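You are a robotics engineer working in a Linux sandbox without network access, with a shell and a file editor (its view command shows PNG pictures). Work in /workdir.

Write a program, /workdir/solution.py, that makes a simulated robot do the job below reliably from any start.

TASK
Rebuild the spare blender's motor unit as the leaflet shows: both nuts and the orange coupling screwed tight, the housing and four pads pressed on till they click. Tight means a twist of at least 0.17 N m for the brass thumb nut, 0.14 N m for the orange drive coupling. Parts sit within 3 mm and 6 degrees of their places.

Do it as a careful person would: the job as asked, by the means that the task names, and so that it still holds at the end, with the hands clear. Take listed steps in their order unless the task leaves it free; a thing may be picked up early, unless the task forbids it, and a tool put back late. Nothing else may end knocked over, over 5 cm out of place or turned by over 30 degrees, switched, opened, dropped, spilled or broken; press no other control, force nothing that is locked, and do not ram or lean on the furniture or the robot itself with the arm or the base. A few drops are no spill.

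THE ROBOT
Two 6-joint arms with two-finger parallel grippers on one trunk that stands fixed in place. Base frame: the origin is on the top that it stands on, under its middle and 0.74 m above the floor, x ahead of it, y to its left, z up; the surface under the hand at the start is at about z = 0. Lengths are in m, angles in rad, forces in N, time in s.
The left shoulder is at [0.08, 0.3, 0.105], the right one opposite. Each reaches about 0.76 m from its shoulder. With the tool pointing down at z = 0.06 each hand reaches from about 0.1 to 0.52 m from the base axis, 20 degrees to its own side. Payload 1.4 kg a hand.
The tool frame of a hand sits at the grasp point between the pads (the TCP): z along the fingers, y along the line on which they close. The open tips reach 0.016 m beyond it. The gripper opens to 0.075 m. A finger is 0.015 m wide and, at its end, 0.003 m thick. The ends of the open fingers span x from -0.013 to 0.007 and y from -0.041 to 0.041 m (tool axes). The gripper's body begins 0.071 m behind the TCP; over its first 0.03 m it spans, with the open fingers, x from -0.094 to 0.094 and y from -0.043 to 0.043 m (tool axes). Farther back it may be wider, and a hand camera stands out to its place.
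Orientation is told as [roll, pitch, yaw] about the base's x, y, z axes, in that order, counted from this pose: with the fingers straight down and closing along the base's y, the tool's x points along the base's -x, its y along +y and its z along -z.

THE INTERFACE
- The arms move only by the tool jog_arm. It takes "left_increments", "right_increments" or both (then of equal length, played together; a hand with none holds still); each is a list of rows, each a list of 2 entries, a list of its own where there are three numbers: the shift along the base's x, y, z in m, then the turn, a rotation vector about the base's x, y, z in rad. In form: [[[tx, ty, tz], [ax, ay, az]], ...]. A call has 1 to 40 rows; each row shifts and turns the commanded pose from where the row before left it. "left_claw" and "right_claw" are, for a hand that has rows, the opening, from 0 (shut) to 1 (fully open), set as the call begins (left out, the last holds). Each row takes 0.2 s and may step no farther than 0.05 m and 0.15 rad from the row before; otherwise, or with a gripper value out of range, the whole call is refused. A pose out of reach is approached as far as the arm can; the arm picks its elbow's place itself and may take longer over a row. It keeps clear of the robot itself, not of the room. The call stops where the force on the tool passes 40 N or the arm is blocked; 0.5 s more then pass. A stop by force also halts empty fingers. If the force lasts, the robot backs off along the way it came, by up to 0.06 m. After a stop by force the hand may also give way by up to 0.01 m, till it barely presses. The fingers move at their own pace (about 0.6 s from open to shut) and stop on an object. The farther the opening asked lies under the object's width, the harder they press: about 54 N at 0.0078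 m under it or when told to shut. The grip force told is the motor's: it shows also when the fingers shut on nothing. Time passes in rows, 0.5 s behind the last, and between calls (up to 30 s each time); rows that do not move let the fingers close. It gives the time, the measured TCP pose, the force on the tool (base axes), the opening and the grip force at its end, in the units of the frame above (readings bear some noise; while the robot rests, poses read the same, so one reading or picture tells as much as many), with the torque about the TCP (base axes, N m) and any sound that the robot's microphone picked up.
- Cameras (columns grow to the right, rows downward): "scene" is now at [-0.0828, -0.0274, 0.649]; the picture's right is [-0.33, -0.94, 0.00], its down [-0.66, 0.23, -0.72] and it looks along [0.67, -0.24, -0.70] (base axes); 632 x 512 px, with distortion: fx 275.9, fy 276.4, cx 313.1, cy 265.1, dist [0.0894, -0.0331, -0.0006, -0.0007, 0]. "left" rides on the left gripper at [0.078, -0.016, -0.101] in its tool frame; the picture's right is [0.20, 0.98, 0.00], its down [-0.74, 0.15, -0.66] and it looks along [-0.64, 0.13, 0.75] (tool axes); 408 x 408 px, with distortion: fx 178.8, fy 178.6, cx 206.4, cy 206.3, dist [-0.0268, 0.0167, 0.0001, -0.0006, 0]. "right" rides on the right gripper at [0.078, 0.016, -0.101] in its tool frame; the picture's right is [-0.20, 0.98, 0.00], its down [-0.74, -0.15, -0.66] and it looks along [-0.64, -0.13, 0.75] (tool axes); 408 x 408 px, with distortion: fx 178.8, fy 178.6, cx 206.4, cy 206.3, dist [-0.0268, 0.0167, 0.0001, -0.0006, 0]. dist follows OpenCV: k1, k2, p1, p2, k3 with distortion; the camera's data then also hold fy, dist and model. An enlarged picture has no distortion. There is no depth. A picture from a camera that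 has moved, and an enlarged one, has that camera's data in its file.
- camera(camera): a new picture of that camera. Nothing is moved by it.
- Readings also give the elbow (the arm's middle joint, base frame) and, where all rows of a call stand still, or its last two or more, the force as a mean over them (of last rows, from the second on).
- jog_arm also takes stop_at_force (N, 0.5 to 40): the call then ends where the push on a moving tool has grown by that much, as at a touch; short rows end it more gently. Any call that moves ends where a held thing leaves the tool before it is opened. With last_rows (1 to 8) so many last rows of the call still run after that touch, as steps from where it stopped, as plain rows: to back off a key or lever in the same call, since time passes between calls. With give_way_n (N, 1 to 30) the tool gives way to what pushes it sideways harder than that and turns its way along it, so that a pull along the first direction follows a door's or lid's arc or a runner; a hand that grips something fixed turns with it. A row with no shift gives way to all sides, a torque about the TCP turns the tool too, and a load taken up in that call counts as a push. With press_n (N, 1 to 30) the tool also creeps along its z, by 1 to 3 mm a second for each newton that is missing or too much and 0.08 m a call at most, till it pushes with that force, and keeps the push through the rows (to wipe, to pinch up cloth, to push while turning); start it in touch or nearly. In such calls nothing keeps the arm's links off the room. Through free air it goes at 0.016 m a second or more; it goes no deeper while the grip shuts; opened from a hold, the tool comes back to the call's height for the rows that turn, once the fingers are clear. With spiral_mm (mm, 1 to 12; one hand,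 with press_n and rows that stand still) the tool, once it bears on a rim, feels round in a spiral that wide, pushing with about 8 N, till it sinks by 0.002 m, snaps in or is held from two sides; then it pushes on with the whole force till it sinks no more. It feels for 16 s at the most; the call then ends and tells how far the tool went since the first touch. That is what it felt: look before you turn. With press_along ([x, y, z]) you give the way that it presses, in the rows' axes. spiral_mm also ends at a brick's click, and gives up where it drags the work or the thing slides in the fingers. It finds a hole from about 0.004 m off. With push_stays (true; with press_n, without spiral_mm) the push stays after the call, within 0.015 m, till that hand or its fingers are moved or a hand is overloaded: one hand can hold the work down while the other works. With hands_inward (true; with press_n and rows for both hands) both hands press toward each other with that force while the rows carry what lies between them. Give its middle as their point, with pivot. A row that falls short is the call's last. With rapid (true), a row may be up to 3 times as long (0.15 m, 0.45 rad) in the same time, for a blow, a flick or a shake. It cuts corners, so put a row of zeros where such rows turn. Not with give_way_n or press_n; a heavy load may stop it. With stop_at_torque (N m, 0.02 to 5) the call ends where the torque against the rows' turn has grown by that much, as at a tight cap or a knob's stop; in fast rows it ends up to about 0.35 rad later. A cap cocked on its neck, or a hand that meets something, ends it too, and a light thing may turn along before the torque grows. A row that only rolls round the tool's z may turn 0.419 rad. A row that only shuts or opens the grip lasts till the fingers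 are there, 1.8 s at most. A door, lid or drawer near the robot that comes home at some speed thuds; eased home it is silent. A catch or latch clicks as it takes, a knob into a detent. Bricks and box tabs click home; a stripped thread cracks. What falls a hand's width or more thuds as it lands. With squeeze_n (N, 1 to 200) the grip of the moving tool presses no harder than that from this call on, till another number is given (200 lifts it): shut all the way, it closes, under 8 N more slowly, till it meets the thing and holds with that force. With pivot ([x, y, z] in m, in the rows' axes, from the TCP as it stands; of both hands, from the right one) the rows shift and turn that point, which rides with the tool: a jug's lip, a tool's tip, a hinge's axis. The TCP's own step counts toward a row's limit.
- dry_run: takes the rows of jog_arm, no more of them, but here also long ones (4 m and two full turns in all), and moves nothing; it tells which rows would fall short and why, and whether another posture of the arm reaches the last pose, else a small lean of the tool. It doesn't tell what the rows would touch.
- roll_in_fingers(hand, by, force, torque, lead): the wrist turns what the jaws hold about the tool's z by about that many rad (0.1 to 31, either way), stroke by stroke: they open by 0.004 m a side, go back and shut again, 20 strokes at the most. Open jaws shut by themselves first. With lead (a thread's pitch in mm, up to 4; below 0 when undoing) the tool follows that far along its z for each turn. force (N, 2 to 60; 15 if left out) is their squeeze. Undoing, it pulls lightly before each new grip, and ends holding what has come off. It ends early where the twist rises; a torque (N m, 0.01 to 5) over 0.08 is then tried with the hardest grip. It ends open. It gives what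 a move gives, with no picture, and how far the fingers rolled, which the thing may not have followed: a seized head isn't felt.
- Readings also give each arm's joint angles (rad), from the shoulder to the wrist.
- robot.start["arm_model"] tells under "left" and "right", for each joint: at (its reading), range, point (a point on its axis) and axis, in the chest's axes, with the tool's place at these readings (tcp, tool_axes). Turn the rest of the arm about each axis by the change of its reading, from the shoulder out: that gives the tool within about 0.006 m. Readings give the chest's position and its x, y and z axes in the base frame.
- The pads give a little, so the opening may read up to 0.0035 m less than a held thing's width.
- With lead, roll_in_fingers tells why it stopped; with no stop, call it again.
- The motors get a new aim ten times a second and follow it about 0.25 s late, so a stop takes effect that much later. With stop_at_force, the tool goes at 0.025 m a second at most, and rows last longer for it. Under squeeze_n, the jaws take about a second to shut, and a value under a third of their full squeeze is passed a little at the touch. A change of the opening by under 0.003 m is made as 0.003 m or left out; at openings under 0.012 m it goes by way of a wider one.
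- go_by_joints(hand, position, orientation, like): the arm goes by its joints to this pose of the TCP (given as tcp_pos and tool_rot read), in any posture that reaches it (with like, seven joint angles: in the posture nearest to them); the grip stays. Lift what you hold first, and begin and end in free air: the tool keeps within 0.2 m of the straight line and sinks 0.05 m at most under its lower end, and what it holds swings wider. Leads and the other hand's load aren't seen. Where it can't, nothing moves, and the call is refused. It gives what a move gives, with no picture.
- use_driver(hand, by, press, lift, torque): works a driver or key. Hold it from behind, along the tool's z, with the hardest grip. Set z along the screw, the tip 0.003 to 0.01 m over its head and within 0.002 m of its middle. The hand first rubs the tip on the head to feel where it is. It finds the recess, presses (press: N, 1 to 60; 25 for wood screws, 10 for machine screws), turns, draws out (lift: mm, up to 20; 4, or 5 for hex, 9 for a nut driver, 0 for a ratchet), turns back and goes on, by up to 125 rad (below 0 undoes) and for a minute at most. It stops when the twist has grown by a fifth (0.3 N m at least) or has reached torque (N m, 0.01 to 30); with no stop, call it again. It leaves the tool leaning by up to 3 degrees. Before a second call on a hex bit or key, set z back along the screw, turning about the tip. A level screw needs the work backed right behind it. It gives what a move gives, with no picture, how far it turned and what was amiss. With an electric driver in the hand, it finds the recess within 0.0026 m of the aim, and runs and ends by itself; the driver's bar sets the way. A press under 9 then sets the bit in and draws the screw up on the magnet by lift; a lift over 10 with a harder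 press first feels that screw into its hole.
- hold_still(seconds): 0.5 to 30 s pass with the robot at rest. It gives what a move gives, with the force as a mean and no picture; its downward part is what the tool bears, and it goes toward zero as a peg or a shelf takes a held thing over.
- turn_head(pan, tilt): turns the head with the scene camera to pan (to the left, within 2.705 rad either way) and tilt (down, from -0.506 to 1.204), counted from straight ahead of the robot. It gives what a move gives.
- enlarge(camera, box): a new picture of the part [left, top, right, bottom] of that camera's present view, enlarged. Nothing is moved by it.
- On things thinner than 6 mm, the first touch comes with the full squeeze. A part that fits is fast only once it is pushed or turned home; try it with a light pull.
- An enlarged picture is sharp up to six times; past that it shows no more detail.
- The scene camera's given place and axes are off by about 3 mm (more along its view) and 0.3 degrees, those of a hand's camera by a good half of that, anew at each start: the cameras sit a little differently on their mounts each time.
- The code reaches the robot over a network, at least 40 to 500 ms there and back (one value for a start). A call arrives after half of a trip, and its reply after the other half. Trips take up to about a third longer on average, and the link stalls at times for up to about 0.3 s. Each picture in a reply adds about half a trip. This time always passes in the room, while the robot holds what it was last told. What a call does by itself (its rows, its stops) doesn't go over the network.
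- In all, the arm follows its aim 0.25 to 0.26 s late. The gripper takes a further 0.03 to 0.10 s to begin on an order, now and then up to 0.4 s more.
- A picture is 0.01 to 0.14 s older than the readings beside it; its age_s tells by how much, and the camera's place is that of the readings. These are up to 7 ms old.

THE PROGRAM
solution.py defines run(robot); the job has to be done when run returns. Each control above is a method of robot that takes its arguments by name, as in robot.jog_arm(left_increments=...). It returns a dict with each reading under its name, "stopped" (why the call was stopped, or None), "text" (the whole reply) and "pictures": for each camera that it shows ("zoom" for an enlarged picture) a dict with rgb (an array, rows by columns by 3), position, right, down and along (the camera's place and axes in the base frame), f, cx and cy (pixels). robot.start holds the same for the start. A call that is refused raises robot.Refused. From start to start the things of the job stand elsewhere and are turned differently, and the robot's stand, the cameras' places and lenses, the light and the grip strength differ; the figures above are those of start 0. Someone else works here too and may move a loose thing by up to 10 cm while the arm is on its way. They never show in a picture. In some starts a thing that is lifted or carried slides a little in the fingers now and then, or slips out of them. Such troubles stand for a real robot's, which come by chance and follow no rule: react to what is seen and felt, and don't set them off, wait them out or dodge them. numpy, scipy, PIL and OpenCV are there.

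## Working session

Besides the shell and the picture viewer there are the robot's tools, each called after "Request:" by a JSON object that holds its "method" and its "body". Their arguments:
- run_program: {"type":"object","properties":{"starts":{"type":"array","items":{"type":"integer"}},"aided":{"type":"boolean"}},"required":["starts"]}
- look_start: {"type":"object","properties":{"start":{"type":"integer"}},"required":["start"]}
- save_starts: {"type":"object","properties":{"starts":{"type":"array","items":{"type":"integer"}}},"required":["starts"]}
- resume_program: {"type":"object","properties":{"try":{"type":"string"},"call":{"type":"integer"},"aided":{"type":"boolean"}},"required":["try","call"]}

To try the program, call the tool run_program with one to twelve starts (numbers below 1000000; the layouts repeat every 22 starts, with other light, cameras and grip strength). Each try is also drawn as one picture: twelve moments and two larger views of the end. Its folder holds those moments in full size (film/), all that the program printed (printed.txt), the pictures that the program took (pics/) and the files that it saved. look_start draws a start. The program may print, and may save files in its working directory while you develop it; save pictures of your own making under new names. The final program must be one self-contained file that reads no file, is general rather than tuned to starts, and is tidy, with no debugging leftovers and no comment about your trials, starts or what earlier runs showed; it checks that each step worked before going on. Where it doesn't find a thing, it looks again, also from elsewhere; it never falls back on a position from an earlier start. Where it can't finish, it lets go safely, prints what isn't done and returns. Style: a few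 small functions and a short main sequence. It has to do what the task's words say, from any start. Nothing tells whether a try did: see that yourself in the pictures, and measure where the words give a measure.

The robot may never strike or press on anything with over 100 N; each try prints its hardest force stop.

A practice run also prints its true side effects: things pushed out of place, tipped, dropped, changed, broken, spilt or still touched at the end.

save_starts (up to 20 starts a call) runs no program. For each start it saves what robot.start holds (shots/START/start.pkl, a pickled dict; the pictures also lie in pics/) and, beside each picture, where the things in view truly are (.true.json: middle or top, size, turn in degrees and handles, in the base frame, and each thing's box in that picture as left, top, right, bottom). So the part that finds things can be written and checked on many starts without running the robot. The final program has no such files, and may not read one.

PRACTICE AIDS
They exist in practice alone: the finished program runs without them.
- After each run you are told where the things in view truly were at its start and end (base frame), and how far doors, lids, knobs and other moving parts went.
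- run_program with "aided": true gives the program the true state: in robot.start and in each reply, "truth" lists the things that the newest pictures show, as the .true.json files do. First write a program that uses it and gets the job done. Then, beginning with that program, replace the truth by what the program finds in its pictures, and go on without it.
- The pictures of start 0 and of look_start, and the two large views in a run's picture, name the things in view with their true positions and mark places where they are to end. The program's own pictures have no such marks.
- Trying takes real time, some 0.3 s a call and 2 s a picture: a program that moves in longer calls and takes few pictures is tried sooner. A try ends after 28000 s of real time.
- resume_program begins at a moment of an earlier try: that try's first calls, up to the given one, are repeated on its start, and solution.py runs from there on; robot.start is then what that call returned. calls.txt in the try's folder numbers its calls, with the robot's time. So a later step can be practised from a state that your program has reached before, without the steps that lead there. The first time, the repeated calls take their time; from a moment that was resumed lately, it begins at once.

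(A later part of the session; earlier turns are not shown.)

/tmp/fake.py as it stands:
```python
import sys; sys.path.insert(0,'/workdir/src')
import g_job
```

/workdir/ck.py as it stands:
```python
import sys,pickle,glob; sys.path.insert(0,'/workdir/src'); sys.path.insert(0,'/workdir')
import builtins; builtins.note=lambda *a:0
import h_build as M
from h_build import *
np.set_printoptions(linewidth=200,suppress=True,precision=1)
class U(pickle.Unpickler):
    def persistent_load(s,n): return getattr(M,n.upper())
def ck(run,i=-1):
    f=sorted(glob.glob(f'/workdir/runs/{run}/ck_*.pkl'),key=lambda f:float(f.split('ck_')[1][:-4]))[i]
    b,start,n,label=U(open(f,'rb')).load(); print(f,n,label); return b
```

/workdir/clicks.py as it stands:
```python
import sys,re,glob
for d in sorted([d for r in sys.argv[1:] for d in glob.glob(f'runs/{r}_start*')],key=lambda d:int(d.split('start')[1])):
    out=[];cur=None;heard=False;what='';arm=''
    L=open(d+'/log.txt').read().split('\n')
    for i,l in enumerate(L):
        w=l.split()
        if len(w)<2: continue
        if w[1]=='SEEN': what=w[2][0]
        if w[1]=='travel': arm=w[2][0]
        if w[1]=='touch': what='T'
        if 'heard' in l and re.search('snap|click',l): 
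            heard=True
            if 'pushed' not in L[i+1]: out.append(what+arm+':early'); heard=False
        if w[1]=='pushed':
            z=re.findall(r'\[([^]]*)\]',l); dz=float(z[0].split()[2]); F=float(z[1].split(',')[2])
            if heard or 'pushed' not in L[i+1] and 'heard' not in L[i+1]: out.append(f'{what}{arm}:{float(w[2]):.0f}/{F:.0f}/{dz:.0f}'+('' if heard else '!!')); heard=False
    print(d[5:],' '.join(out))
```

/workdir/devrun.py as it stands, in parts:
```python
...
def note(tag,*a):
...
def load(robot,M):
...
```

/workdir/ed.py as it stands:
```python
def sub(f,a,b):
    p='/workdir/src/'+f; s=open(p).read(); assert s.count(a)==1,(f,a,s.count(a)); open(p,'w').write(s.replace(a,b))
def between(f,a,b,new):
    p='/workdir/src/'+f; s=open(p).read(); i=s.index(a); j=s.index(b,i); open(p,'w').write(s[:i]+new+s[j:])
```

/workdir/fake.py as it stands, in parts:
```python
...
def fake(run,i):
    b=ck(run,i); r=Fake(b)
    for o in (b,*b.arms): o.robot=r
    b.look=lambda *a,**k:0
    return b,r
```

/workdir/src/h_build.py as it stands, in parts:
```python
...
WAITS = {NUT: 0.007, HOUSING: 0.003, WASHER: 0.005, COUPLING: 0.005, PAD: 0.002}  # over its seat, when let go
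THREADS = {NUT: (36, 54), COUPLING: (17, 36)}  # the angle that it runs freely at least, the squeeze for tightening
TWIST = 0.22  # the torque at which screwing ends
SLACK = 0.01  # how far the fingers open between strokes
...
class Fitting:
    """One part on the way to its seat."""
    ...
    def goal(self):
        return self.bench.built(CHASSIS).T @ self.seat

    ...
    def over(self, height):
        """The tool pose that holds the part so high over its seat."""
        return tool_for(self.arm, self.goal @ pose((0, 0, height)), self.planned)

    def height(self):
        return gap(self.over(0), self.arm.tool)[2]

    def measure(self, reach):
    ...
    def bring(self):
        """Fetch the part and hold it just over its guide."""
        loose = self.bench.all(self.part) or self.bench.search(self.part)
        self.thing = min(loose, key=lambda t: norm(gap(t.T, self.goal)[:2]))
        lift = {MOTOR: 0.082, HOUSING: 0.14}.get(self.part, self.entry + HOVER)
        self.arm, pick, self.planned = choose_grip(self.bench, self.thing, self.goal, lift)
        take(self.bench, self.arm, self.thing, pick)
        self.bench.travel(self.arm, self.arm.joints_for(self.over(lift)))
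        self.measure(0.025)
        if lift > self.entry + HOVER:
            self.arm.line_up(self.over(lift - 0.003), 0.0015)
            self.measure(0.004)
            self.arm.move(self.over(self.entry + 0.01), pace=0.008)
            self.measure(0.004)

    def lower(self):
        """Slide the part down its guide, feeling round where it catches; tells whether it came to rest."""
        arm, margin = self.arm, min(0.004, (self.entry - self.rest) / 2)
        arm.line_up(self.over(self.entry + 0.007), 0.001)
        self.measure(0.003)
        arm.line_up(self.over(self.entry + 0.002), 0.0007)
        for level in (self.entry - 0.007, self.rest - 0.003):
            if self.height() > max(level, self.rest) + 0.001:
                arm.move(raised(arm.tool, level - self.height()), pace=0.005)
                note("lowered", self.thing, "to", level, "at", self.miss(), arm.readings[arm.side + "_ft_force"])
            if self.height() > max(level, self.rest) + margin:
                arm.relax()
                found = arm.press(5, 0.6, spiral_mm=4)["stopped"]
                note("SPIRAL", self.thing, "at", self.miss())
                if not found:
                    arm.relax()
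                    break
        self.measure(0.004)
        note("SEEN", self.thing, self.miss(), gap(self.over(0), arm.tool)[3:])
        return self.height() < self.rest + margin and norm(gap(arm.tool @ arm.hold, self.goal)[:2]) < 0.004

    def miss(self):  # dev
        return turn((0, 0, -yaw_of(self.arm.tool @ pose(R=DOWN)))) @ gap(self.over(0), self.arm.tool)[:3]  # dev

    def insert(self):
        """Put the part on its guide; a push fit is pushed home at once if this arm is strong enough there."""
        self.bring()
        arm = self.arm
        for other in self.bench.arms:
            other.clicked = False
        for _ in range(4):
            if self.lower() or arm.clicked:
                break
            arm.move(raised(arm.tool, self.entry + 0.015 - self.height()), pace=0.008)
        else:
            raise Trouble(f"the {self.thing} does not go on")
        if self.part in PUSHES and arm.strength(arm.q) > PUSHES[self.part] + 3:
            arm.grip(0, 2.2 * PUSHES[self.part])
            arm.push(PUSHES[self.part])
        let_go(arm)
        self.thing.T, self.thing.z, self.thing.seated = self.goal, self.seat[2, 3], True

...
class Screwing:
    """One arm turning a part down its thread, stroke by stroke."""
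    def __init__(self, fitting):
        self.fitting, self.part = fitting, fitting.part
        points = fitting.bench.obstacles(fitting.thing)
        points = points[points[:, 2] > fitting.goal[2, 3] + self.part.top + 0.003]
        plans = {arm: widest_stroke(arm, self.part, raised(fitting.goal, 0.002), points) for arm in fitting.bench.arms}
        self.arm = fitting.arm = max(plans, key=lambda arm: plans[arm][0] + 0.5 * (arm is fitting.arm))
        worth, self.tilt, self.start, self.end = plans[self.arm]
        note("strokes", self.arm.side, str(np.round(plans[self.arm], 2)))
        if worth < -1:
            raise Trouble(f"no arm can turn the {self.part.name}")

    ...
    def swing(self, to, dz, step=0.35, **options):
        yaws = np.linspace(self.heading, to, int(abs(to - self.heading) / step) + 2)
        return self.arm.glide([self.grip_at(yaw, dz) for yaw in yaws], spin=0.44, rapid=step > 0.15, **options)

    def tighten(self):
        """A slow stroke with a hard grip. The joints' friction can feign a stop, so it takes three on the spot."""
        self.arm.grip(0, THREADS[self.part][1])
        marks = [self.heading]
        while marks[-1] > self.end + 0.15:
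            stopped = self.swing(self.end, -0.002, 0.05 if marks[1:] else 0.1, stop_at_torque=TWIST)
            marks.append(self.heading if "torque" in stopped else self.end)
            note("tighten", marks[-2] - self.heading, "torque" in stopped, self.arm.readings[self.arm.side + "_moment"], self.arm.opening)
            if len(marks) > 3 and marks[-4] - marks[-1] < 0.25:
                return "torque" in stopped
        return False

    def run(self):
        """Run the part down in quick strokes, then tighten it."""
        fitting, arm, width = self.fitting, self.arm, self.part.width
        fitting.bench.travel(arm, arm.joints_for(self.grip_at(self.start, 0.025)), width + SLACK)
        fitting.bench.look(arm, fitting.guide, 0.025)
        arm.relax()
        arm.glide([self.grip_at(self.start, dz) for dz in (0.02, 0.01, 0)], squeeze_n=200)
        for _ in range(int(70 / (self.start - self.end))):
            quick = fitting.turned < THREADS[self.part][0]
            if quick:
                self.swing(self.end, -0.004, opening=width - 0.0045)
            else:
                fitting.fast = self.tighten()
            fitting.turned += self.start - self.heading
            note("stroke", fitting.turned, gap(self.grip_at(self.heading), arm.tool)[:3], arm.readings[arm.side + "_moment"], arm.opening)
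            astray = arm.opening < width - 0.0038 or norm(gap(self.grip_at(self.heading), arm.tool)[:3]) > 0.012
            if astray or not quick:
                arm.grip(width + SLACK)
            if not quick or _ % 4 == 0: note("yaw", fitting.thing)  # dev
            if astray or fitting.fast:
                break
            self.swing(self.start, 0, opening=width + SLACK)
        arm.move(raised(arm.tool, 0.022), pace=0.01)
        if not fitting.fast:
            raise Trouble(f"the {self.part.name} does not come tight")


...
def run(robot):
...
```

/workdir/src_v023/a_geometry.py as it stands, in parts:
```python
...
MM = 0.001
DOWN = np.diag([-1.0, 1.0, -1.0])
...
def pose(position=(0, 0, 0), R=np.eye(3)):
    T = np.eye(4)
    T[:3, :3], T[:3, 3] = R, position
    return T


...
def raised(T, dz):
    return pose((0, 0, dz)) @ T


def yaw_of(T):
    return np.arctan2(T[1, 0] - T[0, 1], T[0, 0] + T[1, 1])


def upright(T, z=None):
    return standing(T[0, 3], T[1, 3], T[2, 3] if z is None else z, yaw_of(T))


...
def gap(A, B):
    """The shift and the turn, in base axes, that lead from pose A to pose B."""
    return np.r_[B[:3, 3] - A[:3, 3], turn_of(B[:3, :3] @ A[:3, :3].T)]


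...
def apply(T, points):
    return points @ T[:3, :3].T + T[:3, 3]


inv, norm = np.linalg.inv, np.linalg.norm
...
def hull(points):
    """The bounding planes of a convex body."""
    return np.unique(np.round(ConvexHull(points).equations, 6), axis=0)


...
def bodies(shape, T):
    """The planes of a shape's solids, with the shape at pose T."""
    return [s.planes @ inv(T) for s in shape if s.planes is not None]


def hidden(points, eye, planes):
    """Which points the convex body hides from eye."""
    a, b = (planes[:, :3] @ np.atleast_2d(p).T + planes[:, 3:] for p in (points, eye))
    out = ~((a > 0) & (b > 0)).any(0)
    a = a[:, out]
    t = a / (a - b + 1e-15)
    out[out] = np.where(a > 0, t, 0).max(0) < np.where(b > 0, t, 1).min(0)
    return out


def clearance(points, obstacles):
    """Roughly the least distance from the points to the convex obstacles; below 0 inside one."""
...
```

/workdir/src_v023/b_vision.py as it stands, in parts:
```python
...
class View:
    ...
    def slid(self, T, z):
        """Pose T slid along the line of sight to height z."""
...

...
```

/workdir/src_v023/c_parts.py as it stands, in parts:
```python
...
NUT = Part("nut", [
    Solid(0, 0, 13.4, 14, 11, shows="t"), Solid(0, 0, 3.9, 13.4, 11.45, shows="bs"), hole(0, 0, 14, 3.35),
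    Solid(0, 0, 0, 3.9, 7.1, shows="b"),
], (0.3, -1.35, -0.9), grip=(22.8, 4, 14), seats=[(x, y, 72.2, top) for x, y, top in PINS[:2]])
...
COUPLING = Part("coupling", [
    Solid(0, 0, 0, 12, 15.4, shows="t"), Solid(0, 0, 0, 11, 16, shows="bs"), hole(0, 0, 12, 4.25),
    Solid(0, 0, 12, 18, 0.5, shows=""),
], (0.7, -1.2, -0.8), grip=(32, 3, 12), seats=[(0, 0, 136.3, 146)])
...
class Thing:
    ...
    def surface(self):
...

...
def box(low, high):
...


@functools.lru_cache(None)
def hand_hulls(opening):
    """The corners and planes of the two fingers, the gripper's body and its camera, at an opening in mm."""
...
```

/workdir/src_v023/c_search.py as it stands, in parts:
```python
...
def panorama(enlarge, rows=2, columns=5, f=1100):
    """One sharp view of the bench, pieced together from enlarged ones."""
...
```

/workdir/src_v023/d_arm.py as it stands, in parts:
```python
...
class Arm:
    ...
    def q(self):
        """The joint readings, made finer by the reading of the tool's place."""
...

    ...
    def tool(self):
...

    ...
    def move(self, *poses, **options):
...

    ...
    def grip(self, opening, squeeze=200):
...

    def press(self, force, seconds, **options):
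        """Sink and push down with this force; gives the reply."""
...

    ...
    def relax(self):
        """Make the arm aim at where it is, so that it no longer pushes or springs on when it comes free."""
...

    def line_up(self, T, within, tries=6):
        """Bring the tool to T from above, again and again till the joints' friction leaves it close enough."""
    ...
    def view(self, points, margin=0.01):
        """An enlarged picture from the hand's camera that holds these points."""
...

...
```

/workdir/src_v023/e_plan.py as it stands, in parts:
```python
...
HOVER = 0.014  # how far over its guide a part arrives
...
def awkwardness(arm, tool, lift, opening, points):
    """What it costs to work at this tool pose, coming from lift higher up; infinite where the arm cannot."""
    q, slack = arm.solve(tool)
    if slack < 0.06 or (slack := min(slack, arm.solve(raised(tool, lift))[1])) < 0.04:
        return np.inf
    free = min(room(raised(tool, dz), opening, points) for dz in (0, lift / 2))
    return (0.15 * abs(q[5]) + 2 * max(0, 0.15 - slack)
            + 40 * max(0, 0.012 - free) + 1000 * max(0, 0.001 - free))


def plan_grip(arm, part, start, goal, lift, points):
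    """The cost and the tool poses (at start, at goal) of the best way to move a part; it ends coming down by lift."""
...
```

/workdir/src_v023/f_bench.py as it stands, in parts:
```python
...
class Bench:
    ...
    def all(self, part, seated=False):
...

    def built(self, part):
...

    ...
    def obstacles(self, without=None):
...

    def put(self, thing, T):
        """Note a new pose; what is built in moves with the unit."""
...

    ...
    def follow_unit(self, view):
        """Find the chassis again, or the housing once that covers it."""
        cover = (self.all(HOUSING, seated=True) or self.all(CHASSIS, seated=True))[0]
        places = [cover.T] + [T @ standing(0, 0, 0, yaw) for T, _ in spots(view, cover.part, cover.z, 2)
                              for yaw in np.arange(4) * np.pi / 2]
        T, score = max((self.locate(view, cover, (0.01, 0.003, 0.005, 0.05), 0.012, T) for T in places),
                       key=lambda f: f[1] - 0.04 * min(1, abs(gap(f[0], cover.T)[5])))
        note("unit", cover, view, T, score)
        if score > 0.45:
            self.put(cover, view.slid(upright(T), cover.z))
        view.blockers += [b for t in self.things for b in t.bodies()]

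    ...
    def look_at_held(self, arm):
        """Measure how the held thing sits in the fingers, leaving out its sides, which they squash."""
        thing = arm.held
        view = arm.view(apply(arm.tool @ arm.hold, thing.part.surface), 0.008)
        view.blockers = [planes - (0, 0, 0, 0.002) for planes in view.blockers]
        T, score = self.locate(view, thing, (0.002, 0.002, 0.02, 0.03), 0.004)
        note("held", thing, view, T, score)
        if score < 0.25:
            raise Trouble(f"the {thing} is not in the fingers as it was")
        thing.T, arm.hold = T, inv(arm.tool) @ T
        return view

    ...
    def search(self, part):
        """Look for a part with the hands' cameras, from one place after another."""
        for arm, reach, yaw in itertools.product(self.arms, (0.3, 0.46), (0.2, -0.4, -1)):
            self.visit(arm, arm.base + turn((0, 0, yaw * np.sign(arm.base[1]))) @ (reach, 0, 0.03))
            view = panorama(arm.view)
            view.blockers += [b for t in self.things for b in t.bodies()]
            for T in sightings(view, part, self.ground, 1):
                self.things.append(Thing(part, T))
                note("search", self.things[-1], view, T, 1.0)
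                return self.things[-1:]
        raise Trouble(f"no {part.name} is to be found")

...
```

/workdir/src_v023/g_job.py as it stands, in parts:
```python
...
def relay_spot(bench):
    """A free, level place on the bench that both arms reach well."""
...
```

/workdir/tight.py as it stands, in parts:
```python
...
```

```bash
cd /workdir && cat > /tmp/e1.py <<'E'
import sys; sys.path.insert(0,'/workdir')
from ed import *
sub('h_build.py','THREADS = {NUT: (36, 54), COUPLING: (17, 36)}','THREADS = {NUT: (34, 54), COUPLING: (15, 36)}')
sub('h_build.py','TWIST = 0.22  # the torque at which screwing ends','TWIST = 0.33  # the reading, friction included, at which a part counts as tight')
between('h_build.py','    def tighten(self):','    def run(self):','''    def tighten(self):
        """A stroke in short steps with a hard grip, till the part has twice resisted with the full twist."""
        arm, yaw = self.arm, self.start
        arm.grip(0, THREADS[self.part][1])
        while yaw > self.end and sum(self.resisted[-6:]) < 2 and arm.opening > self.part.width - 0.0038:
            yaw = max(self.end, yaw - (0.08 if any(self.resisted[-1:]) else 0.2))
            self.swing(yaw, -0.002, 0.11)
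            self.resisted.append(arm.readings[arm.side + "_moment"][2] > TWIST)
            note("tighten", self.heading, arm.readings[arm.side + "_moment"], arm.opening)
            note("yaw", self.fitting.thing)  # dev
        return sum(self.resisted[-6:]) > 1

''')
sub('h_build.py','self.fitting, self.part = fitting, fitting.part\n','self.fitting, self.part, self.resisted = fitting, fitting.part, []\n')
sub('h_build.py','            if not quick or _ % 4 == 0: note("yaw", fitting.thing)  # dev\n','            if fitting.fast: note("yaw", fitting.thing)  # dev\n')
between('h_build.py','    def lower(self):','        self.measure(0.004)\n        note("SEEN"','''    def lower(self, feel):
        """Slide the part down its guide, with feel feeling round where it catches; tells whether it came to rest."""
        arm, margin = self.arm, min(0.004, (self.entry - self.rest) / 2)
        arm.line_up(self.over(self.entry + 0.007), 0.001)
        self.measure(0.003)
        arm.line_up(self.over(self.entry + 0.002), 0.0007)
        for level in (self.entry - 0.007, self.rest - 0.003):
            if self.height() > max(level, self.rest) + 0.001:
                arm.move(raised(arm.tool, level - self.height()), pace=0.005)
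                note("lowered", self.thing, "to", level, "at", self.miss(), arm.readings[arm.side + "_ft_force"])
            if self.height() > max(level, self.rest) + margin:
                arm.relax()
                note("CAUGHT", self.thing, feel)
                if not feel:
                    break
                found = arm.press(5, 0.6, spiral_mm=4)["stopped"]
                note("SPIRAL", self.thing, "at", self.miss())
                if not found:
                    arm.relax()
                    break
''')
sub('h_build.py','''        for _ in range(4):
            if self.lower() or arm.clicked:''','''        for feel in (False, False, True, False, True, False):
            if self.lower(feel) or arm.clicked:''')
sub('f_bench.py','''            self.put(cover, view.slid(upright(T), cover.z))
        view.blockers += [b for t in self.things for b in t.bodies()]''','''            self.put(cover, view.slid(upright(T), cover.z))
        view.blockers += [grown(b, 0.005) for t in self.things for b in t.bodies()]''')
sub('f_bench.py','''            view = panorama(arm.view)
            view.blockers += [b for t in self.things for b in t.bodies()]''','''            view = panorama(arm.view)
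            view.blockers += [grown(b, 0.005) for t in self.things for b in t.bodies()]''')
sub('f_bench.py','[planes - (0, 0, 0, 0.002) for planes in view.blockers]','[grown(b, 0.002) for b in view.blockers]')
sub('a_geometry.py','def hidden(points','''def grown(planes, by):
    return planes - (0, 0, 0, by)


def hidden(points''')
sub('c_parts.py','''@functools.lru_cache(None)
def hand_hulls''','''SIGHT = hull(np.vstack([box((14, -8, -20), (26, 8, -12)), box((70, -20, -100), (86, 20, -92))]) * MM)


@functools.lru_cache(None)
def hand_hulls''')
sub('e_plan.py','''    return (0.15 * abs(q[5]) + 2 * max(0, 0.15 - slack)
''','''    blind = clearance(apply(inv(tool), points), [SIGHT]) < 0
    return (0.15 * abs(q[5]) + 2 * max(0, 0.15 - slack) + 0.3 * blind
''')
E
python /tmp/e1.py; cat > /tmp/pl.py <<'E'
import sys; sys.path.insert(0,'/workdir')
from ck import *
import e_plan,g_job
np.set_printoptions(precision=2)
S=e_plan.SIGHT
for s in (15,2,6,19,8):
  for f in sorted(glob.glob(f'/workdir/runs/023_start{s}/ck_*.pkl'),key=lambda f:float(f.split('ck_')[1][:-4])):
    b,start,n,label=U(open(f,'rb')).load(); part=getattr(M,label.split()[1].upper())
    for seat,entry in part.seats[len(b.all(part,True)):][:1 if part is NUT else 4]:
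        F=Fitting(b,part,seat,entry); th=min(b.all(part),key=lambda t:norm(gap(t.T,F.goal)[:2])); pts=b.obstacles(th); out=[]
        for sight in (np.array([[0,0,0,1.]]),S):
            e_plan.SIGHT=sight
            o=[]
            for st in (th.T,relay_spot(b)):
                c,pick,place,arm=min(((*plan_grip(arm,part,st,F.goal,entry+HOVER,pts),arm) for arm in b.arms),key=lambda p:p[0])
                o.append('%s %.2f yaw %.1f tilt %.1f'%(arm.side[0],c,yaw_of(place@pose(R=DOWN)),np.arccos(-place[2,2])) if place is not None else 'none')
            out.append(o)
        if out[0]!=out[1]: print(s,part.name,*out)
E
OMP_NUM_THREADS=1 python /tmp/pl.py
```

```text
15 nut ['l 0.87 yaw -0.8 tilt 0.1', 'l 0.46 yaw -0.8 tilt 0.1'] ['l 0.90 yaw -0.8 tilt 0.3', 'l 0.46 yaw -0.8 tilt 0.1']
2 nut ['l 0.83 yaw -2.2 tilt 0.0', 'l 0.46 yaw -0.8 tilt 0.1'] ['l 0.94 yaw -0.2 tilt 0.4', 'l 0.46 yaw -0.8 tilt 0.1']
2 pad ['l 0.84 yaw -0.9 tilt 0.5', 'l 0.63 yaw -0.7 tilt 0.3'] ['l 0.91 yaw -1.1 tilt 0.5', 'l 0.63 yaw -0.7 tilt 0.3']
6 nut ['l 0.64 yaw -0.9 tilt 0.0', 'l 0.39 yaw -0.9 tilt 0.0'] ['l 0.86 yaw -0.7 tilt 0.4', 'l 0.39 yaw -0.9 tilt 0.0']
8 nut ['r 1.12 yaw -0.7 tilt 0.6', 'r 0.46 yaw 0.3 tilt 0.1'] ['r 1.12 yaw -0.7 tilt 0.6', 'r 0.49 yaw 0.1 tilt 0.1']
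```

```bash
cd /workdir && cat > /tmp/pl2.py <<'E'
import sys; sys.path.insert(0,'/workdir')
from ck import *
import e_plan
np.set_printoptions(precision=3)
b=ck('023_start15'); arm=b.arms[0]
d=pickle.load(open('/workdir/runs/023_start15/v/181.pkl','rb')); tool=d['T']@inv(arm.mount)
print(tool[:3,3],yaw_of(tool@pose(R=DOWN)),np.arccos(-tool[2,2]), b.built(COUPLING).T[:3,3], arm.mount[:3,3])
P=apply(inv(tool),b.built(COUPLING).surface()); print(clearance(P,[SIGHT])); print(P[np.argsort(P[:,2])[:5]])
for seat,entry in PAD.seats:
    F=Fitting(b,PAD,seat,entry)
    for th in b.all(PAD):
        pts=b.obstacles(th); o=[]
        for arm in b.arms:
            c,pick,place=plan_grip(arm,PAD,th.T,F.goal,entry+HOVER,pts)
            o.append('%s %.2f yaw %.1f tilt %.1f blind %d'%(arm.side[0],c,yaw_of(place@pose(R=DOWN)),np.arccos(-place[2,2]),clearance(apply(inv(place),pts),[SIGHT])<0) if place is not None else 'none')
        print(F.goal[:2,3],th.T[:2,3],o)
E
OMP_NUM_THREADS=1 python /tmp/pl2.py
```

```text
/workdir/runs/023_start15/ck_1313.8.pkl 748 before pad
[0.391 0.053 0.138] -0.623578796224087 0.609802707182906 [0.333 0.072 0.136] [ 0.077 -0.016 -0.101]
-0.005952414962731827
[[ 0.055 -0.02  -0.05 ]
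 [ 0.055 -0.014 -0.05 ]
 [ 0.056 -0.021 -0.05 ]
 [ 0.056 -0.014 -0.05 ]
 [ 0.054 -0.026 -0.049]]
[0.35  0.132] [ 0.209 -0.2  ] ['l 0.83 yaw -0.5 tilt 0.4 blind 0', 'r 1.17 yaw 0.8 tilt 0.6 blind 0']
[0.35  0.132] [ 0.211 -0.26 ] ['l 1.02 yaw -0.5 tilt 0.6 blind 0', 'r 1.21 yaw 0.8 tilt 0.6 blind 0']
[0.35  0.132] [ 0.212 -0.319] ['l 1.65 yaw -0.5 tilt 0.8 blind 0', 'r 1.22 yaw 0.8 tilt 0.6 blind 0']
[0.35  0.132] [ 0.207 -0.14 ] ['l 0.54 yaw -0.5 tilt 0.2 blind 0', 'r 1.08 yaw 0.8 tilt 0.6 blind 0']
[0.315 0.012] [ 0.209 -0.2  ] ['l 0.81 yaw -0.6 tilt 0.4 blind 0', 'r 0.74 yaw 0.7 tilt 0.3 blind 0']
[0.315 0.012] [ 0.211 -0.26 ] ['l 1.05 yaw -1.0 tilt 0.6 blind 0', 'r 0.78 yaw 0.7 tilt 0.3 blind 0']
[0.315 0.012] [ 0.212 -0.319] ['l 1.65 yaw -0.8 tilt 0.8 blind 0', 'r 0.81 yaw 0.7 tilt 0.3 blind 0']
[0.315 0.012] [ 0.207 -0.14 ] ['l 0.52 yaw -0.8 tilt 0.2 blind 0', 'r 0.71 yaw 0.7 tilt 0.3 blind 0']
[0.392 0.055] [ 0.209 -0.2  ] ['l 0.83 yaw -0.8 tilt 0.4 blind 0', 'r 1.02 yaw 0.8 tilt 0.5 blind 0']
[0.392 0.055] [ 0.211 -0.26 ] ['l 1.09 yaw -1.0 tilt 0.6 blind 0', 'r 1.06 yaw 0.8 tilt 0.5 blind 0']
[0.392 0.055] [ 0.212 -0.319] ['l 1.75 yaw -1.0 tilt 0.8 blind 0', 'r 1.06 yaw 0.8 tilt 0.5 blind 0']
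[0.392 0.055] [ 0.207 -0.14 ] ['l 0.65 yaw -0.4 tilt 0.3 blind 0', 'r 0.94 yaw 0.8 tilt 0.5 blind 0']
[0.273 0.09 ] [ 0.209 -0.2  ] ['l 0.81 yaw -0.8 tilt 0.4 blind 0', 'r 0.86 yaw 0.9 tilt 0.3 blind 0']
[0.273 0.09 ] [ 0.211 -0.26 ] ['l 1.07 yaw -0.6 tilt 0.7 blind 0', 'r 0.90 yaw 0.9 tilt 0.3 blind 0']
[0.273 0.09 ] [ 0.212 -0.319] ['l 1.63 yaw -0.6 tilt 0.8 blind 0', 'r 0.93 yaw 0.9 tilt 0.3 blind 0']
[0.273 0.09 ] [ 0.207 -0.14 ] ['l 0.54 yaw -0.8 tilt 0.2 blind 0', 'r 0.83 yaw 0.9 tilt 0.3 blind 0']
```

```bash
cd /workdir && cat fake.py; ls /tmp/*.py | head -30
```

```text
from ck import *
class Fake:
    class Refused(Exception): pass
    def __init__(s,b): s.b=b; s.n=0; s.rows=0
    def jog_arm(s,**a):
        s.n+=1; out=dict(text='',stopped=None)
        for arm in s.b.arms:
            rows=a.get(arm.side+'_increments')
            if rows:
                assert len(rows)<=40; k=3 if a.get('rapid') else 1; T=arm.forward(arm.q)[0]; s.rows+=len(rows)
                for r in rows:
                    assert norm(r[0])<=0.05*k and norm(r[1])<=0.15*k,(r,k); T=moved(T,np.r_[r[0],r[1]])
                q=arm.solve(T)[0]+arm.offsets
                out[arm.side+'_joint angles']=list(np.insert(q,2,0)); out[arm.side+'_tcp_pos']=T[:3,3]
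                if arm.side+'_claw' in a: out[arm.side+'_grip_width']=max(a[arm.side+'_claw']*0.075,0.02)
                if 'stop_at_torque' in a and s.n>60: out['stopped']='torque'
        return out
    def go_by_joints(s,**a): return dict(text='',stopped=None)
def fake(run,i):
    b=ck(run,i); r=Fake(b)
    for o in (b,*b.arms): o.robot=r
    b.look=lambda *a,**k:0
    return b,r
/tmp/bk.py
/tmp/c1.py
/tmp/c2.py
/tmp/e1.py
/tmp/fake.py
/tmp/fr.py
/tmp/mz.py
/tmp/p1.py
/tmp/pl.py
/tmp/pl2.py
/tmp/s1.py
/tmp/s2.py
/tmp/s3.py
/tmp/s4.py
/tmp/t.py
/tmp/t1.py
/tmp/t2.py
/tmp/v1.py
/tmp/v2.py
```

```bash
cd /workdir && cat > /tmp/t.py <<'E'
import sys; sys.path.insert(0,'/workdir')
from fake import *
builtins.note=lambda *a:print(*a) if a[0] in('tighten','strokes') else 0
b,r=fake('023_start13',4)
jog=r.jog_arm
def j(**a):
    o=jog(**a); o['right_moment']=[0,0,0.5 if r.n>55 else 0.1]; return o
r.jog_arm=j
F=Fitting(b,NUT,*NUT.seats[1]); F.thing=b.all(NUT)[0]; F.arm=b.arms[1]
Screwing(F).run(); print(F.fast,F.turned,r.n)
E
OMP_NUM_THREADS=1 python /tmp/t.py | tail -14
```

```text
tighten 0.16285391458302034 [0, 0, 0.1] 0.02
tighten -0.03682869502990127 [0, 0, 0.1] 0.02
tighten -0.23648370688998654 [0, 0, 0.1] 0.02
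tighten -0.33631694718762506 [0, 0, 0.1] 0.02
tighten 1.7578812765971807 [0, 0, 0.1] 0.02
tighten 1.5608530371704024 [0, 0, 0.1] 0.02
tighten 1.3631642704769382 [0, 0, 0.1] 0.02
tighten 1.164053057315417 [0, 0, 0.1] 0.02
tighten 0.9640615119799729 [0, 0, 0.1] 0.02
tighten 0.7638054343840344 [0, 0, 0.1] 0.02
tighten 0.5634844049655972 [0, 0, 0.1] 0.02
tighten 0.3631541003044656 [0, 0, 0.5] 0.02
tighten 0.28299679588421056 [0, 0, 0.5] 0.02
True 38.507628503677665 59
```

```bash
cd /workdir && rm -rf src_v024 && cp -r src src_v024
```

```text
(no output)
```

Request:
{"method": "run_program", "body": {"starts": [0,3,7,15,17,23,28,35,38,43], "aided": true}}

```text
start 0: the program ran to its end; ended at 1196 s after 944 calls; force stops 0; side effects: none; picture: runs/024_start0/film.png
truly, at the start (base frame, m): blender chassis middle [0.353, -0.216, 0.044], turned -78.0 degrees; speed switch block middle [0.366, 0.033, 0.029], turned -88.0 degrees; yellow capacitor middle [0.368, 0.113, 0.029], turned -88.0 degrees; red rubber mount middle [0.281, 0.18, 0.013], turned -88.0 degrees; red rubber mount middle [0.283, 0.12, 0.013], turned -88.0 degrees; red rubber mount middle [0.285, 0.06, 0.013], turned -88.0 degrees; red rubber mount middle [0.287, 0.0, 0.013], turned -88.0 degrees; blender motor middle [0.47, 0.056, 0.072], turned -88.0 degrees; blue cooling fan middle [0.471, 0.196, 0.018], turned -88.0 degrees; cream seat ring middle [0.312, -0.442, 0.014], turned -92.0 degrees; green washer middle [0.393, -0.604, 0.018], turned -92.0 degrees; brass thumb nut middle [0.365, 0.223, 0.015], turned -88.0 degrees; brass thumb nut middle [0.367, 0.168, 0.015], turned -88.0 degrees; cream housing middle [0.442, -0.455, 0.067], turned -92.0 degrees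; grey jug pad middle [0.253, -0.395, 0.016], turned -92.0 degrees; grey jug pad middle [0.252, -0.455, 0.016], turned -92.0 degrees
truly, at the end (base frame, m): blender chassis middle [0.353, -0.216, 0.044], turned -78.0 degrees; speed switch block middle [0.285, -0.232, 0.035], turned -78.0 degrees; yellow capacitor middle [0.404, -0.206, 0.035], turned -115.0 degrees; blender motor middle [0.353, -0.216, 0.082], turned -78.0 degrees; blue cooling fan middle [0.353, -0.216, 0.102], turned 149.0 degrees; cream seat ring middle [0.353, -0.217, 0.124], turned -46.0 degrees; brass thumb nut middle [0.376, 0.182, 0.019], turned -39.0 degrees; brass thumb nut middle [0.365, -0.167, 0.079], turned 148.0 degrees; cream housing middle [0.353, -0.216, 0.073], turned -78.0 degrees; grey jug pad middle [0.386, -0.164, 0.127], turned -42.0 degrees; grey jug pad middle [0.32, -0.269, 0.126], turned -52.0 degrees; grey jug pad middle [0.406, -0.25, 0.126], turned -36.0 degrees; grey jug pad middle [0.301, -0.183, 0.126], turned -8.0 degrees; orange drive coupling middle [0.353, -0.216, 0.145], turned 152.0 degrees
gave up nut the nut is not where it was

start 3: the program ran to its end; ended at 1226 s after 837 calls; force stops 0; side effects: none; picture: runs/024_start3/film.png
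truly, at the start (base frame, m): blender chassis middle [0.369, -0.218, 0.044], turned -76.0 degrees; speed switch block middle [0.343, 0.037, 0.029], turned -88.0 degrees; yellow capacitor middle [0.345, 0.117, 0.029], turned -88.0 degrees; red rubber mount middle [0.258, 0.184, 0.013], turned -88.0 degrees; red rubber mount middle [0.26, 0.124, 0.013], turned -88.0 degrees; red rubber mount middle [0.262, 0.064, 0.013], turned -88.0 degrees; red rubber mount middle [0.264, 0.004, 0.013], turned -88.0 degrees; blender motor middle [0.447, 0.061, 0.072], turned -88.0 degrees; blue cooling fan middle [0.447, 0.201, 0.018], turned -88.0 degrees; cream seat ring middle [0.317, -0.463, 0.014], turned -97.0 degrees; brass thumb nut middle [0.341, 0.227, 0.015], turned -88.0 degrees; brass thumb nut middle [0.343, 0.172, 0.015], turned -88.0 degrees; cream housing middle [0.445, -0.49, 0.067], turned -97.0 degrees; grey jug pad middle [0.264, -0.41, 0.016], turned -97.0 degrees; grey jug pad middle [0.256, -0.47, 0.016], turned -97.0 degrees; grey jug pad middle [0.248, -0.529, 0.016], turned -97.0 degrees
truly, at the end (base frame, m): blender chassis middle [0.375, -0.212, 0.044], turned -81.0 degrees; speed switch block middle [0.335, -0.231, 0.028], turned -66.0 degrees; yellow capacitor middle [0.427, -0.204, 0.035], turned -167.0 degrees; red rubber mount middle [0.346, -0.17, 0.063], turned -140.0 degrees; red rubber mount middle [0.403, -0.253, 0.063], turned -157.0 degrees; red rubber mount middle [0.36, -0.262, 0.063], turned -141.0 degrees; red rubber mount middle [0.389, -0.164, 0.063], turned -127.0 degrees; blender motor middle [0.421, 0.108, 0.062], turned -90.0 degrees; blue cooling fan middle [0.447, 0.2, 0.018], turned -88.0 degrees; green washer middle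 [0.381, -0.632, 0.018], turned -97.0 degrees; brass thumb nut middle [0.341, 0.226, 0.015], turned -88.0 degrees; brass thumb nut middle [0.343, 0.172, 0.015], turned -88.0 degrees; cream housing middle [0.445, -0.49, 0.067], turned -97.0 degrees; grey jug pad middle [0.248, -0.529, 0.016], turned -97.0 degrees; grey jug pad middle [0.24, -0.589, 0.016], turned -97.0 degrees; orange drive coupling middle [0.307, -0.582, 0.017], turned -97.0 degrees
gave up switch no switch is to be found
gave up motor the motor slipped out of the fingers

start 7: the program ran to its end; ended at 1489 s after 945 calls; force stops 0; side effects: none; picture: runs/024_start7/film.png
truly, at the start (base frame, m): blender chassis middle [0.365, -0.214, 0.044], turned -102.0 degrees; speed switch block middle [0.366, 0.038, 0.029], turned -90.0 degrees; yellow capacitor middle [0.37, 0.118, 0.029], turned -90.0 degrees; red rubber mount middle [0.286, 0.188, 0.013], turned -90.0 degrees; red rubber mount middle [0.285, 0.128, 0.013], turned -90.0 degrees; red rubber mount middle [0.285, 0.068, 0.013], turned -90.0 degrees; red rubber mount middle [0.285, 0.008, 0.013], turned -90.0 degrees; blender motor middle [0.47, 0.058, 0.072], turned -90.0 degrees; blue cooling fan middle [0.476, 0.198, 0.018], turned -90.0 degrees; cream seat ring middle [0.317, -0.433, 0.014], turned -85.0 degrees; green washer middle [0.414, -0.586, 0.018], turned -85.0 degrees; brass thumb nut middle [0.371, 0.228, 0.015], turned -90.0 degrees; brass thumb nut middle [0.37, 0.173, 0.015], turned -90.0 degrees; cream housing middle [0.447, -0.433, 0.067], turned -85.0 degrees; grey jug pad middle [0.253, -0.393, 0.016], turned -85.0 degrees; grey jug pad middle [0.258, -0.453, 0.016], turned -85.0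 degrees
truly, at the end (base frame, m): blender chassis middle [0.365, -0.214, 0.044], turned -102.0 degrees; speed switch block middle [0.295, -0.2, 0.035], turned -102.0 degrees; yellow capacitor middle [0.416, -0.225, 0.035], turned 169.0 degrees; blender motor middle [0.365, -0.215, 0.082], turned -103.0 degrees; blue cooling fan middle [0.364, -0.215, 0.101], turned 145.0 degrees; cream seat ring middle [0.365, -0.215, 0.124], turned -43.0 degrees; brass thumb nut middle [0.334, -0.255, 0.079], turned -140.0 degrees; brass thumb nut middle [0.396, -0.174, 0.079], turned 141.0 degrees; cream housing middle [0.365, -0.214, 0.073], turned -102.0 degrees; grey jug pad middle [0.417, -0.18, 0.126], turned -80.0 degrees; grey jug pad middle [0.313, -0.248, 0.126], turned -44.0 degrees; grey jug pad middle [0.399, -0.266, 0.126], turned -25.0 degrees; grey jug pad middle [0.331, -0.162, 0.126], turned -4.0 degrees; orange drive coupling middle [0.365, -0.215, 0.145], turned -114.0 degrees

start 15: the program ran to its end; ended at 1406 s after 997 calls; force stops 0; side effects: none; picture: runs/024_start15/film.png
truly, at the start (base frame, m): blender chassis middle [0.325, 0.072, 0.044], turned -62.0 degrees; speed switch block middle [0.307, 0.293, 0.029], turned -90.0 degrees; yellow capacitor middle [0.312, 0.373, 0.029], turned -90.0 degrees; red rubber mount middle [0.226, 0.323, 0.013], turned -90.0 degrees; red rubber mount middle [0.226, 0.263, 0.013], turned -90.0 degrees; blender motor middle [0.411, 0.312, 0.072], turned -90.0 degrees; blue cooling fan middle [0.417, 0.452, 0.018], turned -90.0 degrees; cream seat ring middle [0.269, -0.187, 0.014], turned -88.0 degrees; green washer middle [0.358, -0.344, 0.018], turned -88.0 degrees;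 brass thumb nut middle [0.312, 0.483, 0.015], turned -90.0 degrees; brass thumb nut middle [0.312, 0.428, 0.015], turned -90.0 degrees; cream housing middle [0.399, -0.193, 0.067], turned -88.0 degrees; grey jug pad middle [0.207, -0.143, 0.016], turned -88.0 degrees; grey jug pad middle [0.209, -0.203, 0.016], turned -88.0 degrees; grey jug pad middle [0.211, -0.263, 0.016], turned -88.0 degrees; grey jug pad middle [0.212, -0.323, 0.016], turned -88.0 degrees
truly, at the end (base frame, m): blender chassis middle [0.325, 0.071, 0.044], turned -62.0 degrees; speed switch block middle [0.264, 0.038, 0.035], turned -62.0 degrees; cream seat ring middle [0.326, 0.071, 0.124], turned -64.0 degrees; cream housing middle [0.325, 0.071, 0.073], turned -62.0 degrees; grey jug pad middle [0.343, 0.131, 0.126], turned -45.0 degrees; grey jug pad middle [0.307, 0.012, 0.126], turned -37.0 degrees; grey jug pad middle [0.385, 0.053, 0.127], turned 64.0 degrees; grey jug pad middle [0.266, 0.089, 0.126], turned 71.0 degrees; orange drive coupling middle [0.325, 0.072, 0.145], turned -71.0 degrees

start 17: the program ran to its end; ended at 1324 s after 885 calls; force stops 0; side effects: none; picture: runs/024_start17/film.png
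truly, at the start (base frame, m): blender chassis middle [0.371, -0.188, 0.044], turned -79.0 degrees; speed switch block middle [0.347, 0.049, 0.029], turned -90.0 degrees; yellow capacitor middle [0.351, 0.129, 0.029], turned -90.0 degrees; red rubber mount middle [0.266, 0.199, 0.013], turned -90.0 degrees; red rubber mount middle [0.266, 0.139, 0.013], turned -90.0 degrees; red rubber mount middle [0.266, 0.079, 0.013], turned -90.0 degrees; red rubber mount middle [0.267, 0.019, 0.013], turned -90.0 degrees; blender motor middle [0.451, 0.069, 0.072], turned -90.0 degrees; blue cooling fan middle [0.456, 0.209, 0.018], turned -90.0 degrees; cream seat ring middle [0.309, -0.456, 0.014], turned -95.0 degrees; brass thumb nut middle [0.351, 0.239, 0.015], turned -90.0 degrees; brass thumb nut middle [0.351, 0.184, 0.015], turned -90.0 degrees; cream housing middle [0.437, -0.478, 0.067], turned -95.0 degrees; grey jug pad middle [0.253, -0.406, 0.016], turned -95.0 degrees; grey jug pad middle [0.247, -0.466, 0.016], turned -95.0 degrees; grey jug pad middle [0.242, -0.526, 0.016], turned -95.0 degrees
truly, at the end (base frame, m): blender chassis middle [0.371, -0.188, 0.044], turned -79.0 degrees; speed switch block middle [0.302, -0.202, 0.035], turned -79.0 degrees; yellow capacitor middle [0.422, -0.178, 0.035], turned -116.0 degrees; blender motor middle [0.37, -0.188, 0.082], turned -80.0 degrees; blue cooling fan middle [0.369, -0.188, 0.101], turned 156.0 degrees; cream seat ring middle [0.372, -0.189, 0.124], turned -49.0 degrees; brass thumb nut middle [0.358, -0.237, 0.079], turned 164.0 degrees; brass thumb nut middle [0.384, -0.139, 0.079], turned 147.0 degrees; cream housing middle [0.371, -0.188, 0.073], turned -79.0 degrees; grey jug pad middle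 [0.405, -0.136, 0.126], turned -41.0 degrees; grey jug pad middle [0.336, -0.24, 0.126], turned -43.0 degrees; grey jug pad middle [0.422, -0.223, 0.126], turned -33.0 degrees; grey jug pad middle [0.319, -0.153, 0.126], turned -6.0 degrees; orange drive coupling middle [0.37, -0.188, 0.145], turned -75.0 degrees

start 23: the program ran to its end; ended at 1425 s after 945 calls; force stops 0; side effects: none; picture: runs/024_start23/film.png
truly, at the start (base frame, m): blender chassis middle [0.348, -0.219, 0.044], turned -97.0 degrees; speed switch block middle [0.36, 0.04, 0.029], turned -90.0 degrees; yellow capacitor middle [0.364, 0.12, 0.029], turned -90.0 degrees; red rubber mount middle [0.279, 0.189, 0.013], turned -90.0 degrees; red rubber mount middle [0.279, 0.129, 0.013], turned -90.0 degrees; red rubber mount middle [0.279, 0.069, 0.013], turned -90.0 degrees; red rubber mount middle [0.28, 0.009, 0.013], turned -90.0 degrees; blender motor middle [0.464, 0.06, 0.072], turned -90.0 degrees; blue cooling fan middle [0.469, 0.2, 0.018], turned -90.0 degrees; cream seat ring middle [0.319, -0.44, 0.014], turned -90.0 degrees; green washer middle [0.404, -0.599, 0.018], turned -90.0 degrees; brass thumb nut middle [0.363, 0.23, 0.015], turned -90.0 degrees; brass thumb nut middle [0.364, 0.175, 0.015], turned -90.0 degrees; cream housing middle [0.449, -0.449, 0.067], turned -90.0 degrees; grey jug pad middle [0.259, -0.395, 0.016], turned -90.0 degrees; grey jug pad middle [0.259, -0.455, 0.016], turned -90.0 degrees
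truly, at the end (base frame, m): blender chassis middle [0.347, -0.22, 0.044], turned -97.0 degrees; speed switch block middle [0.277, -0.212, 0.035], turned -97.0 degrees; yellow capacitor middle [0.4, -0.226, 0.035], turned 170.0 degrees; blender motor middle [0.346, -0.22, 0.082], turned -97.0 degrees; blue cooling fan middle [0.346, -0.22, 0.101], turned -146.0 degrees; cream seat ring middle [0.347, -0.22, 0.124], turned -45.0 degrees; brass thumb nut middle [0.32, -0.263, 0.079], turned 138.0 degrees; brass thumb nut middle [0.375, -0.176, 0.079], turned 144.0 degrees; cream housing middle [0.347, -0.22, 0.073], turned -97.0 degrees; grey jug pad middle [0.396, -0.181, 0.126], turned -57.0 degrees; grey jug pad middle [0.298, -0.258, 0.126], turned -47.0 degrees; grey jug pad middle [0.386, -0.268, 0.126], turned -38.0 degrees; grey jug pad middle [0.309, -0.171, 0.126], turned -6.0 degrees; orange drive coupling middle [0.346, -0.22, 0.145], turned -76.0 degrees; small teal t-shirt middle [0.374, 0.35, 0.039], its own corners (two of the hem, then the upper outer ends) [[0.363, 0.414, 0.005], [0.372, 0.357, 0.005], [0.263, 0.313, 0.005], [0.444, 0.402, 0.005]], the middle of its top edge [0.347, 0.303, 0.012], 16% lying open; washing basket middle [0.355, 0.355, 0.045], turned 180.0 degrees

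start 28: the program ran to its end; ended at 1386 s after 884 calls; force stops 0; side effects: none; picture: runs/024_start28/film.png
truly, at the start (base frame, m): blender chassis middle [0.302, 0.103, 0.044], turned -101.0 degrees; speed switch block middle [0.292, 0.289, 0.029], turned -94.0 degrees; yellow capacitor middle [0.302, 0.368, 0.029], turned -94.0 degrees; red rubber mount middle [0.221, 0.444, 0.013], turned -94.0 degrees; red rubber mount middle [0.217, 0.384, 0.013], turned -94.0 degrees; red rubber mount middle [0.214, 0.324, 0.013], turned -94.0 degrees; red rubber mount middle [0.21, 0.264, 0.013], turned -94.0 degrees; blender motor middle [0.398, 0.302, 0.072], turned -94.0 degrees; blue cooling fan middle [0.412, 0.441, 0.018], turned -94.0 degrees; cream seat ring middle [0.28, -0.176, 0.014], turned -92.0 degrees; green washer middle [0.361, -0.339, 0.018], turned -92.0 degrees; brass thumb nut middle [0.309, 0.478, 0.015], turned -94.0 degrees; brass thumb nut middle [0.305, 0.423, 0.015], turned -94.0 degrees; cream housing middle [0.41, -0.19, 0.067], turned -92.0 degrees; grey jug pad middle [0.222, -0.13, 0.016], turned -92.0 degrees; grey jug pad middle [0.22, -0.19, 0.016], turned -92.0 degrees
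truly, at the end (base frame, m): blender chassis middle [0.302, 0.103, 0.044], turned -101.0 degrees; speed switch block middle [0.233, 0.116, 0.035], turned -100.0 degrees; cream seat ring middle [0.301, 0.104, 0.124], turned -12.0 degrees; cream housing middle [0.302, 0.103, 0.073], turned -101.0 degrees; grey jug pad middle [0.354, 0.138, 0.126], turned -52.0 degrees; grey jug pad middle [0.251, 0.068, 0.126], turned -27.0 degrees; grey jug pad middle [0.337, 0.051, 0.126], turned 48.0 degrees; grey jug pad middle [0.267, 0.154, 0.126], turned 82.0 degrees; orange drive coupling middle [0.302, 0.104, 0.145], turned -28.0 degrees

start 35: the program ran to its end; ended at 1561 s after 914 calls; force stops 0; side effects: none; picture: runs/024_start35/film.png
truly, at the start (base frame, m): blender chassis middle [0.376, -0.218, 0.044], turned -116.0 degrees; speed switch block middle [0.345, 0.05, 0.029], turned -90.0 degrees; yellow capacitor middle [0.35, 0.13, 0.029], turned -90.0 degrees; red rubber mount middle [0.265, 0.2, 0.013], turned -90.0 degrees; red rubber mount middle [0.265, 0.14, 0.013], turned -90.0 degrees; red rubber mount middle [0.265, 0.08, 0.013], turned -90.0 degrees; red rubber mount middle [0.265, 0.02, 0.013], turned -90.0 degrees; blender motor middle [0.45, 0.07, 0.072], turned -90.0 degrees; blue cooling fan middle [0.455, 0.21, 0.018], turned -90.0 degrees; cream seat ring middle [0.306, -0.439, 0.014], turned -86.0 degrees; green washer middle [0.401, -0.594, 0.018], turned -86.0 degrees; brass thumb nut middle [0.35, 0.24, 0.015], turned -90.0 degrees; brass thumb nut middle [0.35, 0.185, 0.015], turned -90.0 degrees; cream housing middle [0.436, -0.441, 0.067], turned -86.0 degrees; grey jug pad middle [0.243, -0.398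, 0.016], turned -86.0 degrees; grey jug pad middle [0.247, -0.458, 0.016], turned -86.0 degrees
truly, at the end (base frame, m): blender chassis middle [0.375, -0.217, 0.044], turned -116.0 degrees; speed switch block middle [0.312, -0.187, 0.035], turned -116.0 degrees; yellow capacitor middle [0.421, -0.241, 0.035], turned 169.0 degrees; blender motor middle [0.374, -0.217, 0.082], turned -116.0 degrees; blue cooling fan middle [0.375, -0.218, 0.101], turned 143.0 degrees; cream seat ring middle [0.375, -0.217, 0.124], turned -41.0 degrees; brass thumb nut middle [0.335, -0.249, 0.079], turned 169.0 degrees; brass thumb nut middle [0.415, -0.186, 0.079], turned 145.0 degrees; cream housing middle [0.375, -0.217, 0.073], turned -116.0 degrees; grey jug pad middle [0.434, -0.198, 0.126], turned 4.0 degrees; grey jug pad middle [0.316, -0.237, 0.126], turned -32.0 degrees; grey jug pad middle [0.395, -0.276, 0.126], turned -30.0 degrees; grey jug pad middle [0.355, -0.158, 0.126], turned -6.0 degrees; orange drive coupling middle [0.374, -0.217, 0.145], turned -109.0 degrees; small teal t-shirt middle [0.373, 0.35, 0.039], its own corners (two of the hem, then the upper outer ends) [[0.363, 0.414, 0.005], [0.372, 0.357, 0.005], [0.263, 0.313, 0.005], [0.444, 0.402, 0.005]], the middle of its top edge [0.347, 0.303, 0.012], 16% lying open; washing basket middle [0.355, 0.355, 0.045], turned 180.0 degrees

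start 38: the simulator could not run this start; take another

start 43: the program ran to its end; ended at 1409 s after 1022 calls; force stops 0; side effects: none; picture: runs/024_start43/film.png
truly, at the start (base frame, m): blender chassis middle [0.334, 0.078, 0.044], turned -112.0 degrees; speed switch block middle [0.301, 0.294, 0.029], turned -89.0 degrees; yellow capacitor middle [0.303, 0.374, 0.029], turned -89.0 degrees; red rubber mount middle [0.217, 0.442, 0.013], turned -89.0 degrees; red rubber mount middle [0.218, 0.382, 0.013], turned -89.0 degrees; red rubber mount middle [0.219, 0.322, 0.013], turned -89.0 degrees; red rubber mount middle [0.221, 0.262, 0.013], turned -89.0 degrees; blender motor middle [0.405, 0.316, 0.072], turned -88.0 degrees; blue cooling fan middle [0.407, 0.456, 0.018], turned -89.0 degrees; cream seat ring middle [0.278, -0.191, 0.014], turned -92.0 degrees; green washer middle [0.357, -0.354, 0.018], turned -92.0 degrees; brass thumb nut middle [0.301, 0.484, 0.015], turned -89.0 degrees; brass thumb nut middle [0.302, 0.429, 0.015], turned -89.0 degrees; cream housing middle [0.407, -0.206, 0.067], turned -92.0 degrees; grey jug pad middle [0.22, -0.144, 0.016], turned -92.0 degrees; grey jug pad middle [0.217, -0.204, 0.016], turned -92.0 degrees
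truly, at the end (base frame, m): blender chassis middle [0.334, 0.077, 0.044], turned -113.0 degrees; speed switch block middle [0.269, 0.104, 0.035], turned -112.0 degrees; cream seat ring middle [0.334, 0.078, 0.124], turned -4.0 degrees; cream housing middle [0.334, 0.077, 0.073], turned -112.0 degrees; grey jug pad middle [0.391, 0.101, 0.126], turned -54.0 degrees; grey jug pad middle [0.276, 0.053, 0.126], turned -110.0 degrees; grey jug pad middle [0.358, 0.02, 0.126], turned -117.0 degrees; grey jug pad middle [0.31, 0.135, 0.126], turned -28.0 degrees; orange drive coupling middle [0.333, 0.078, 0.145], turned 13.0 degrees
```

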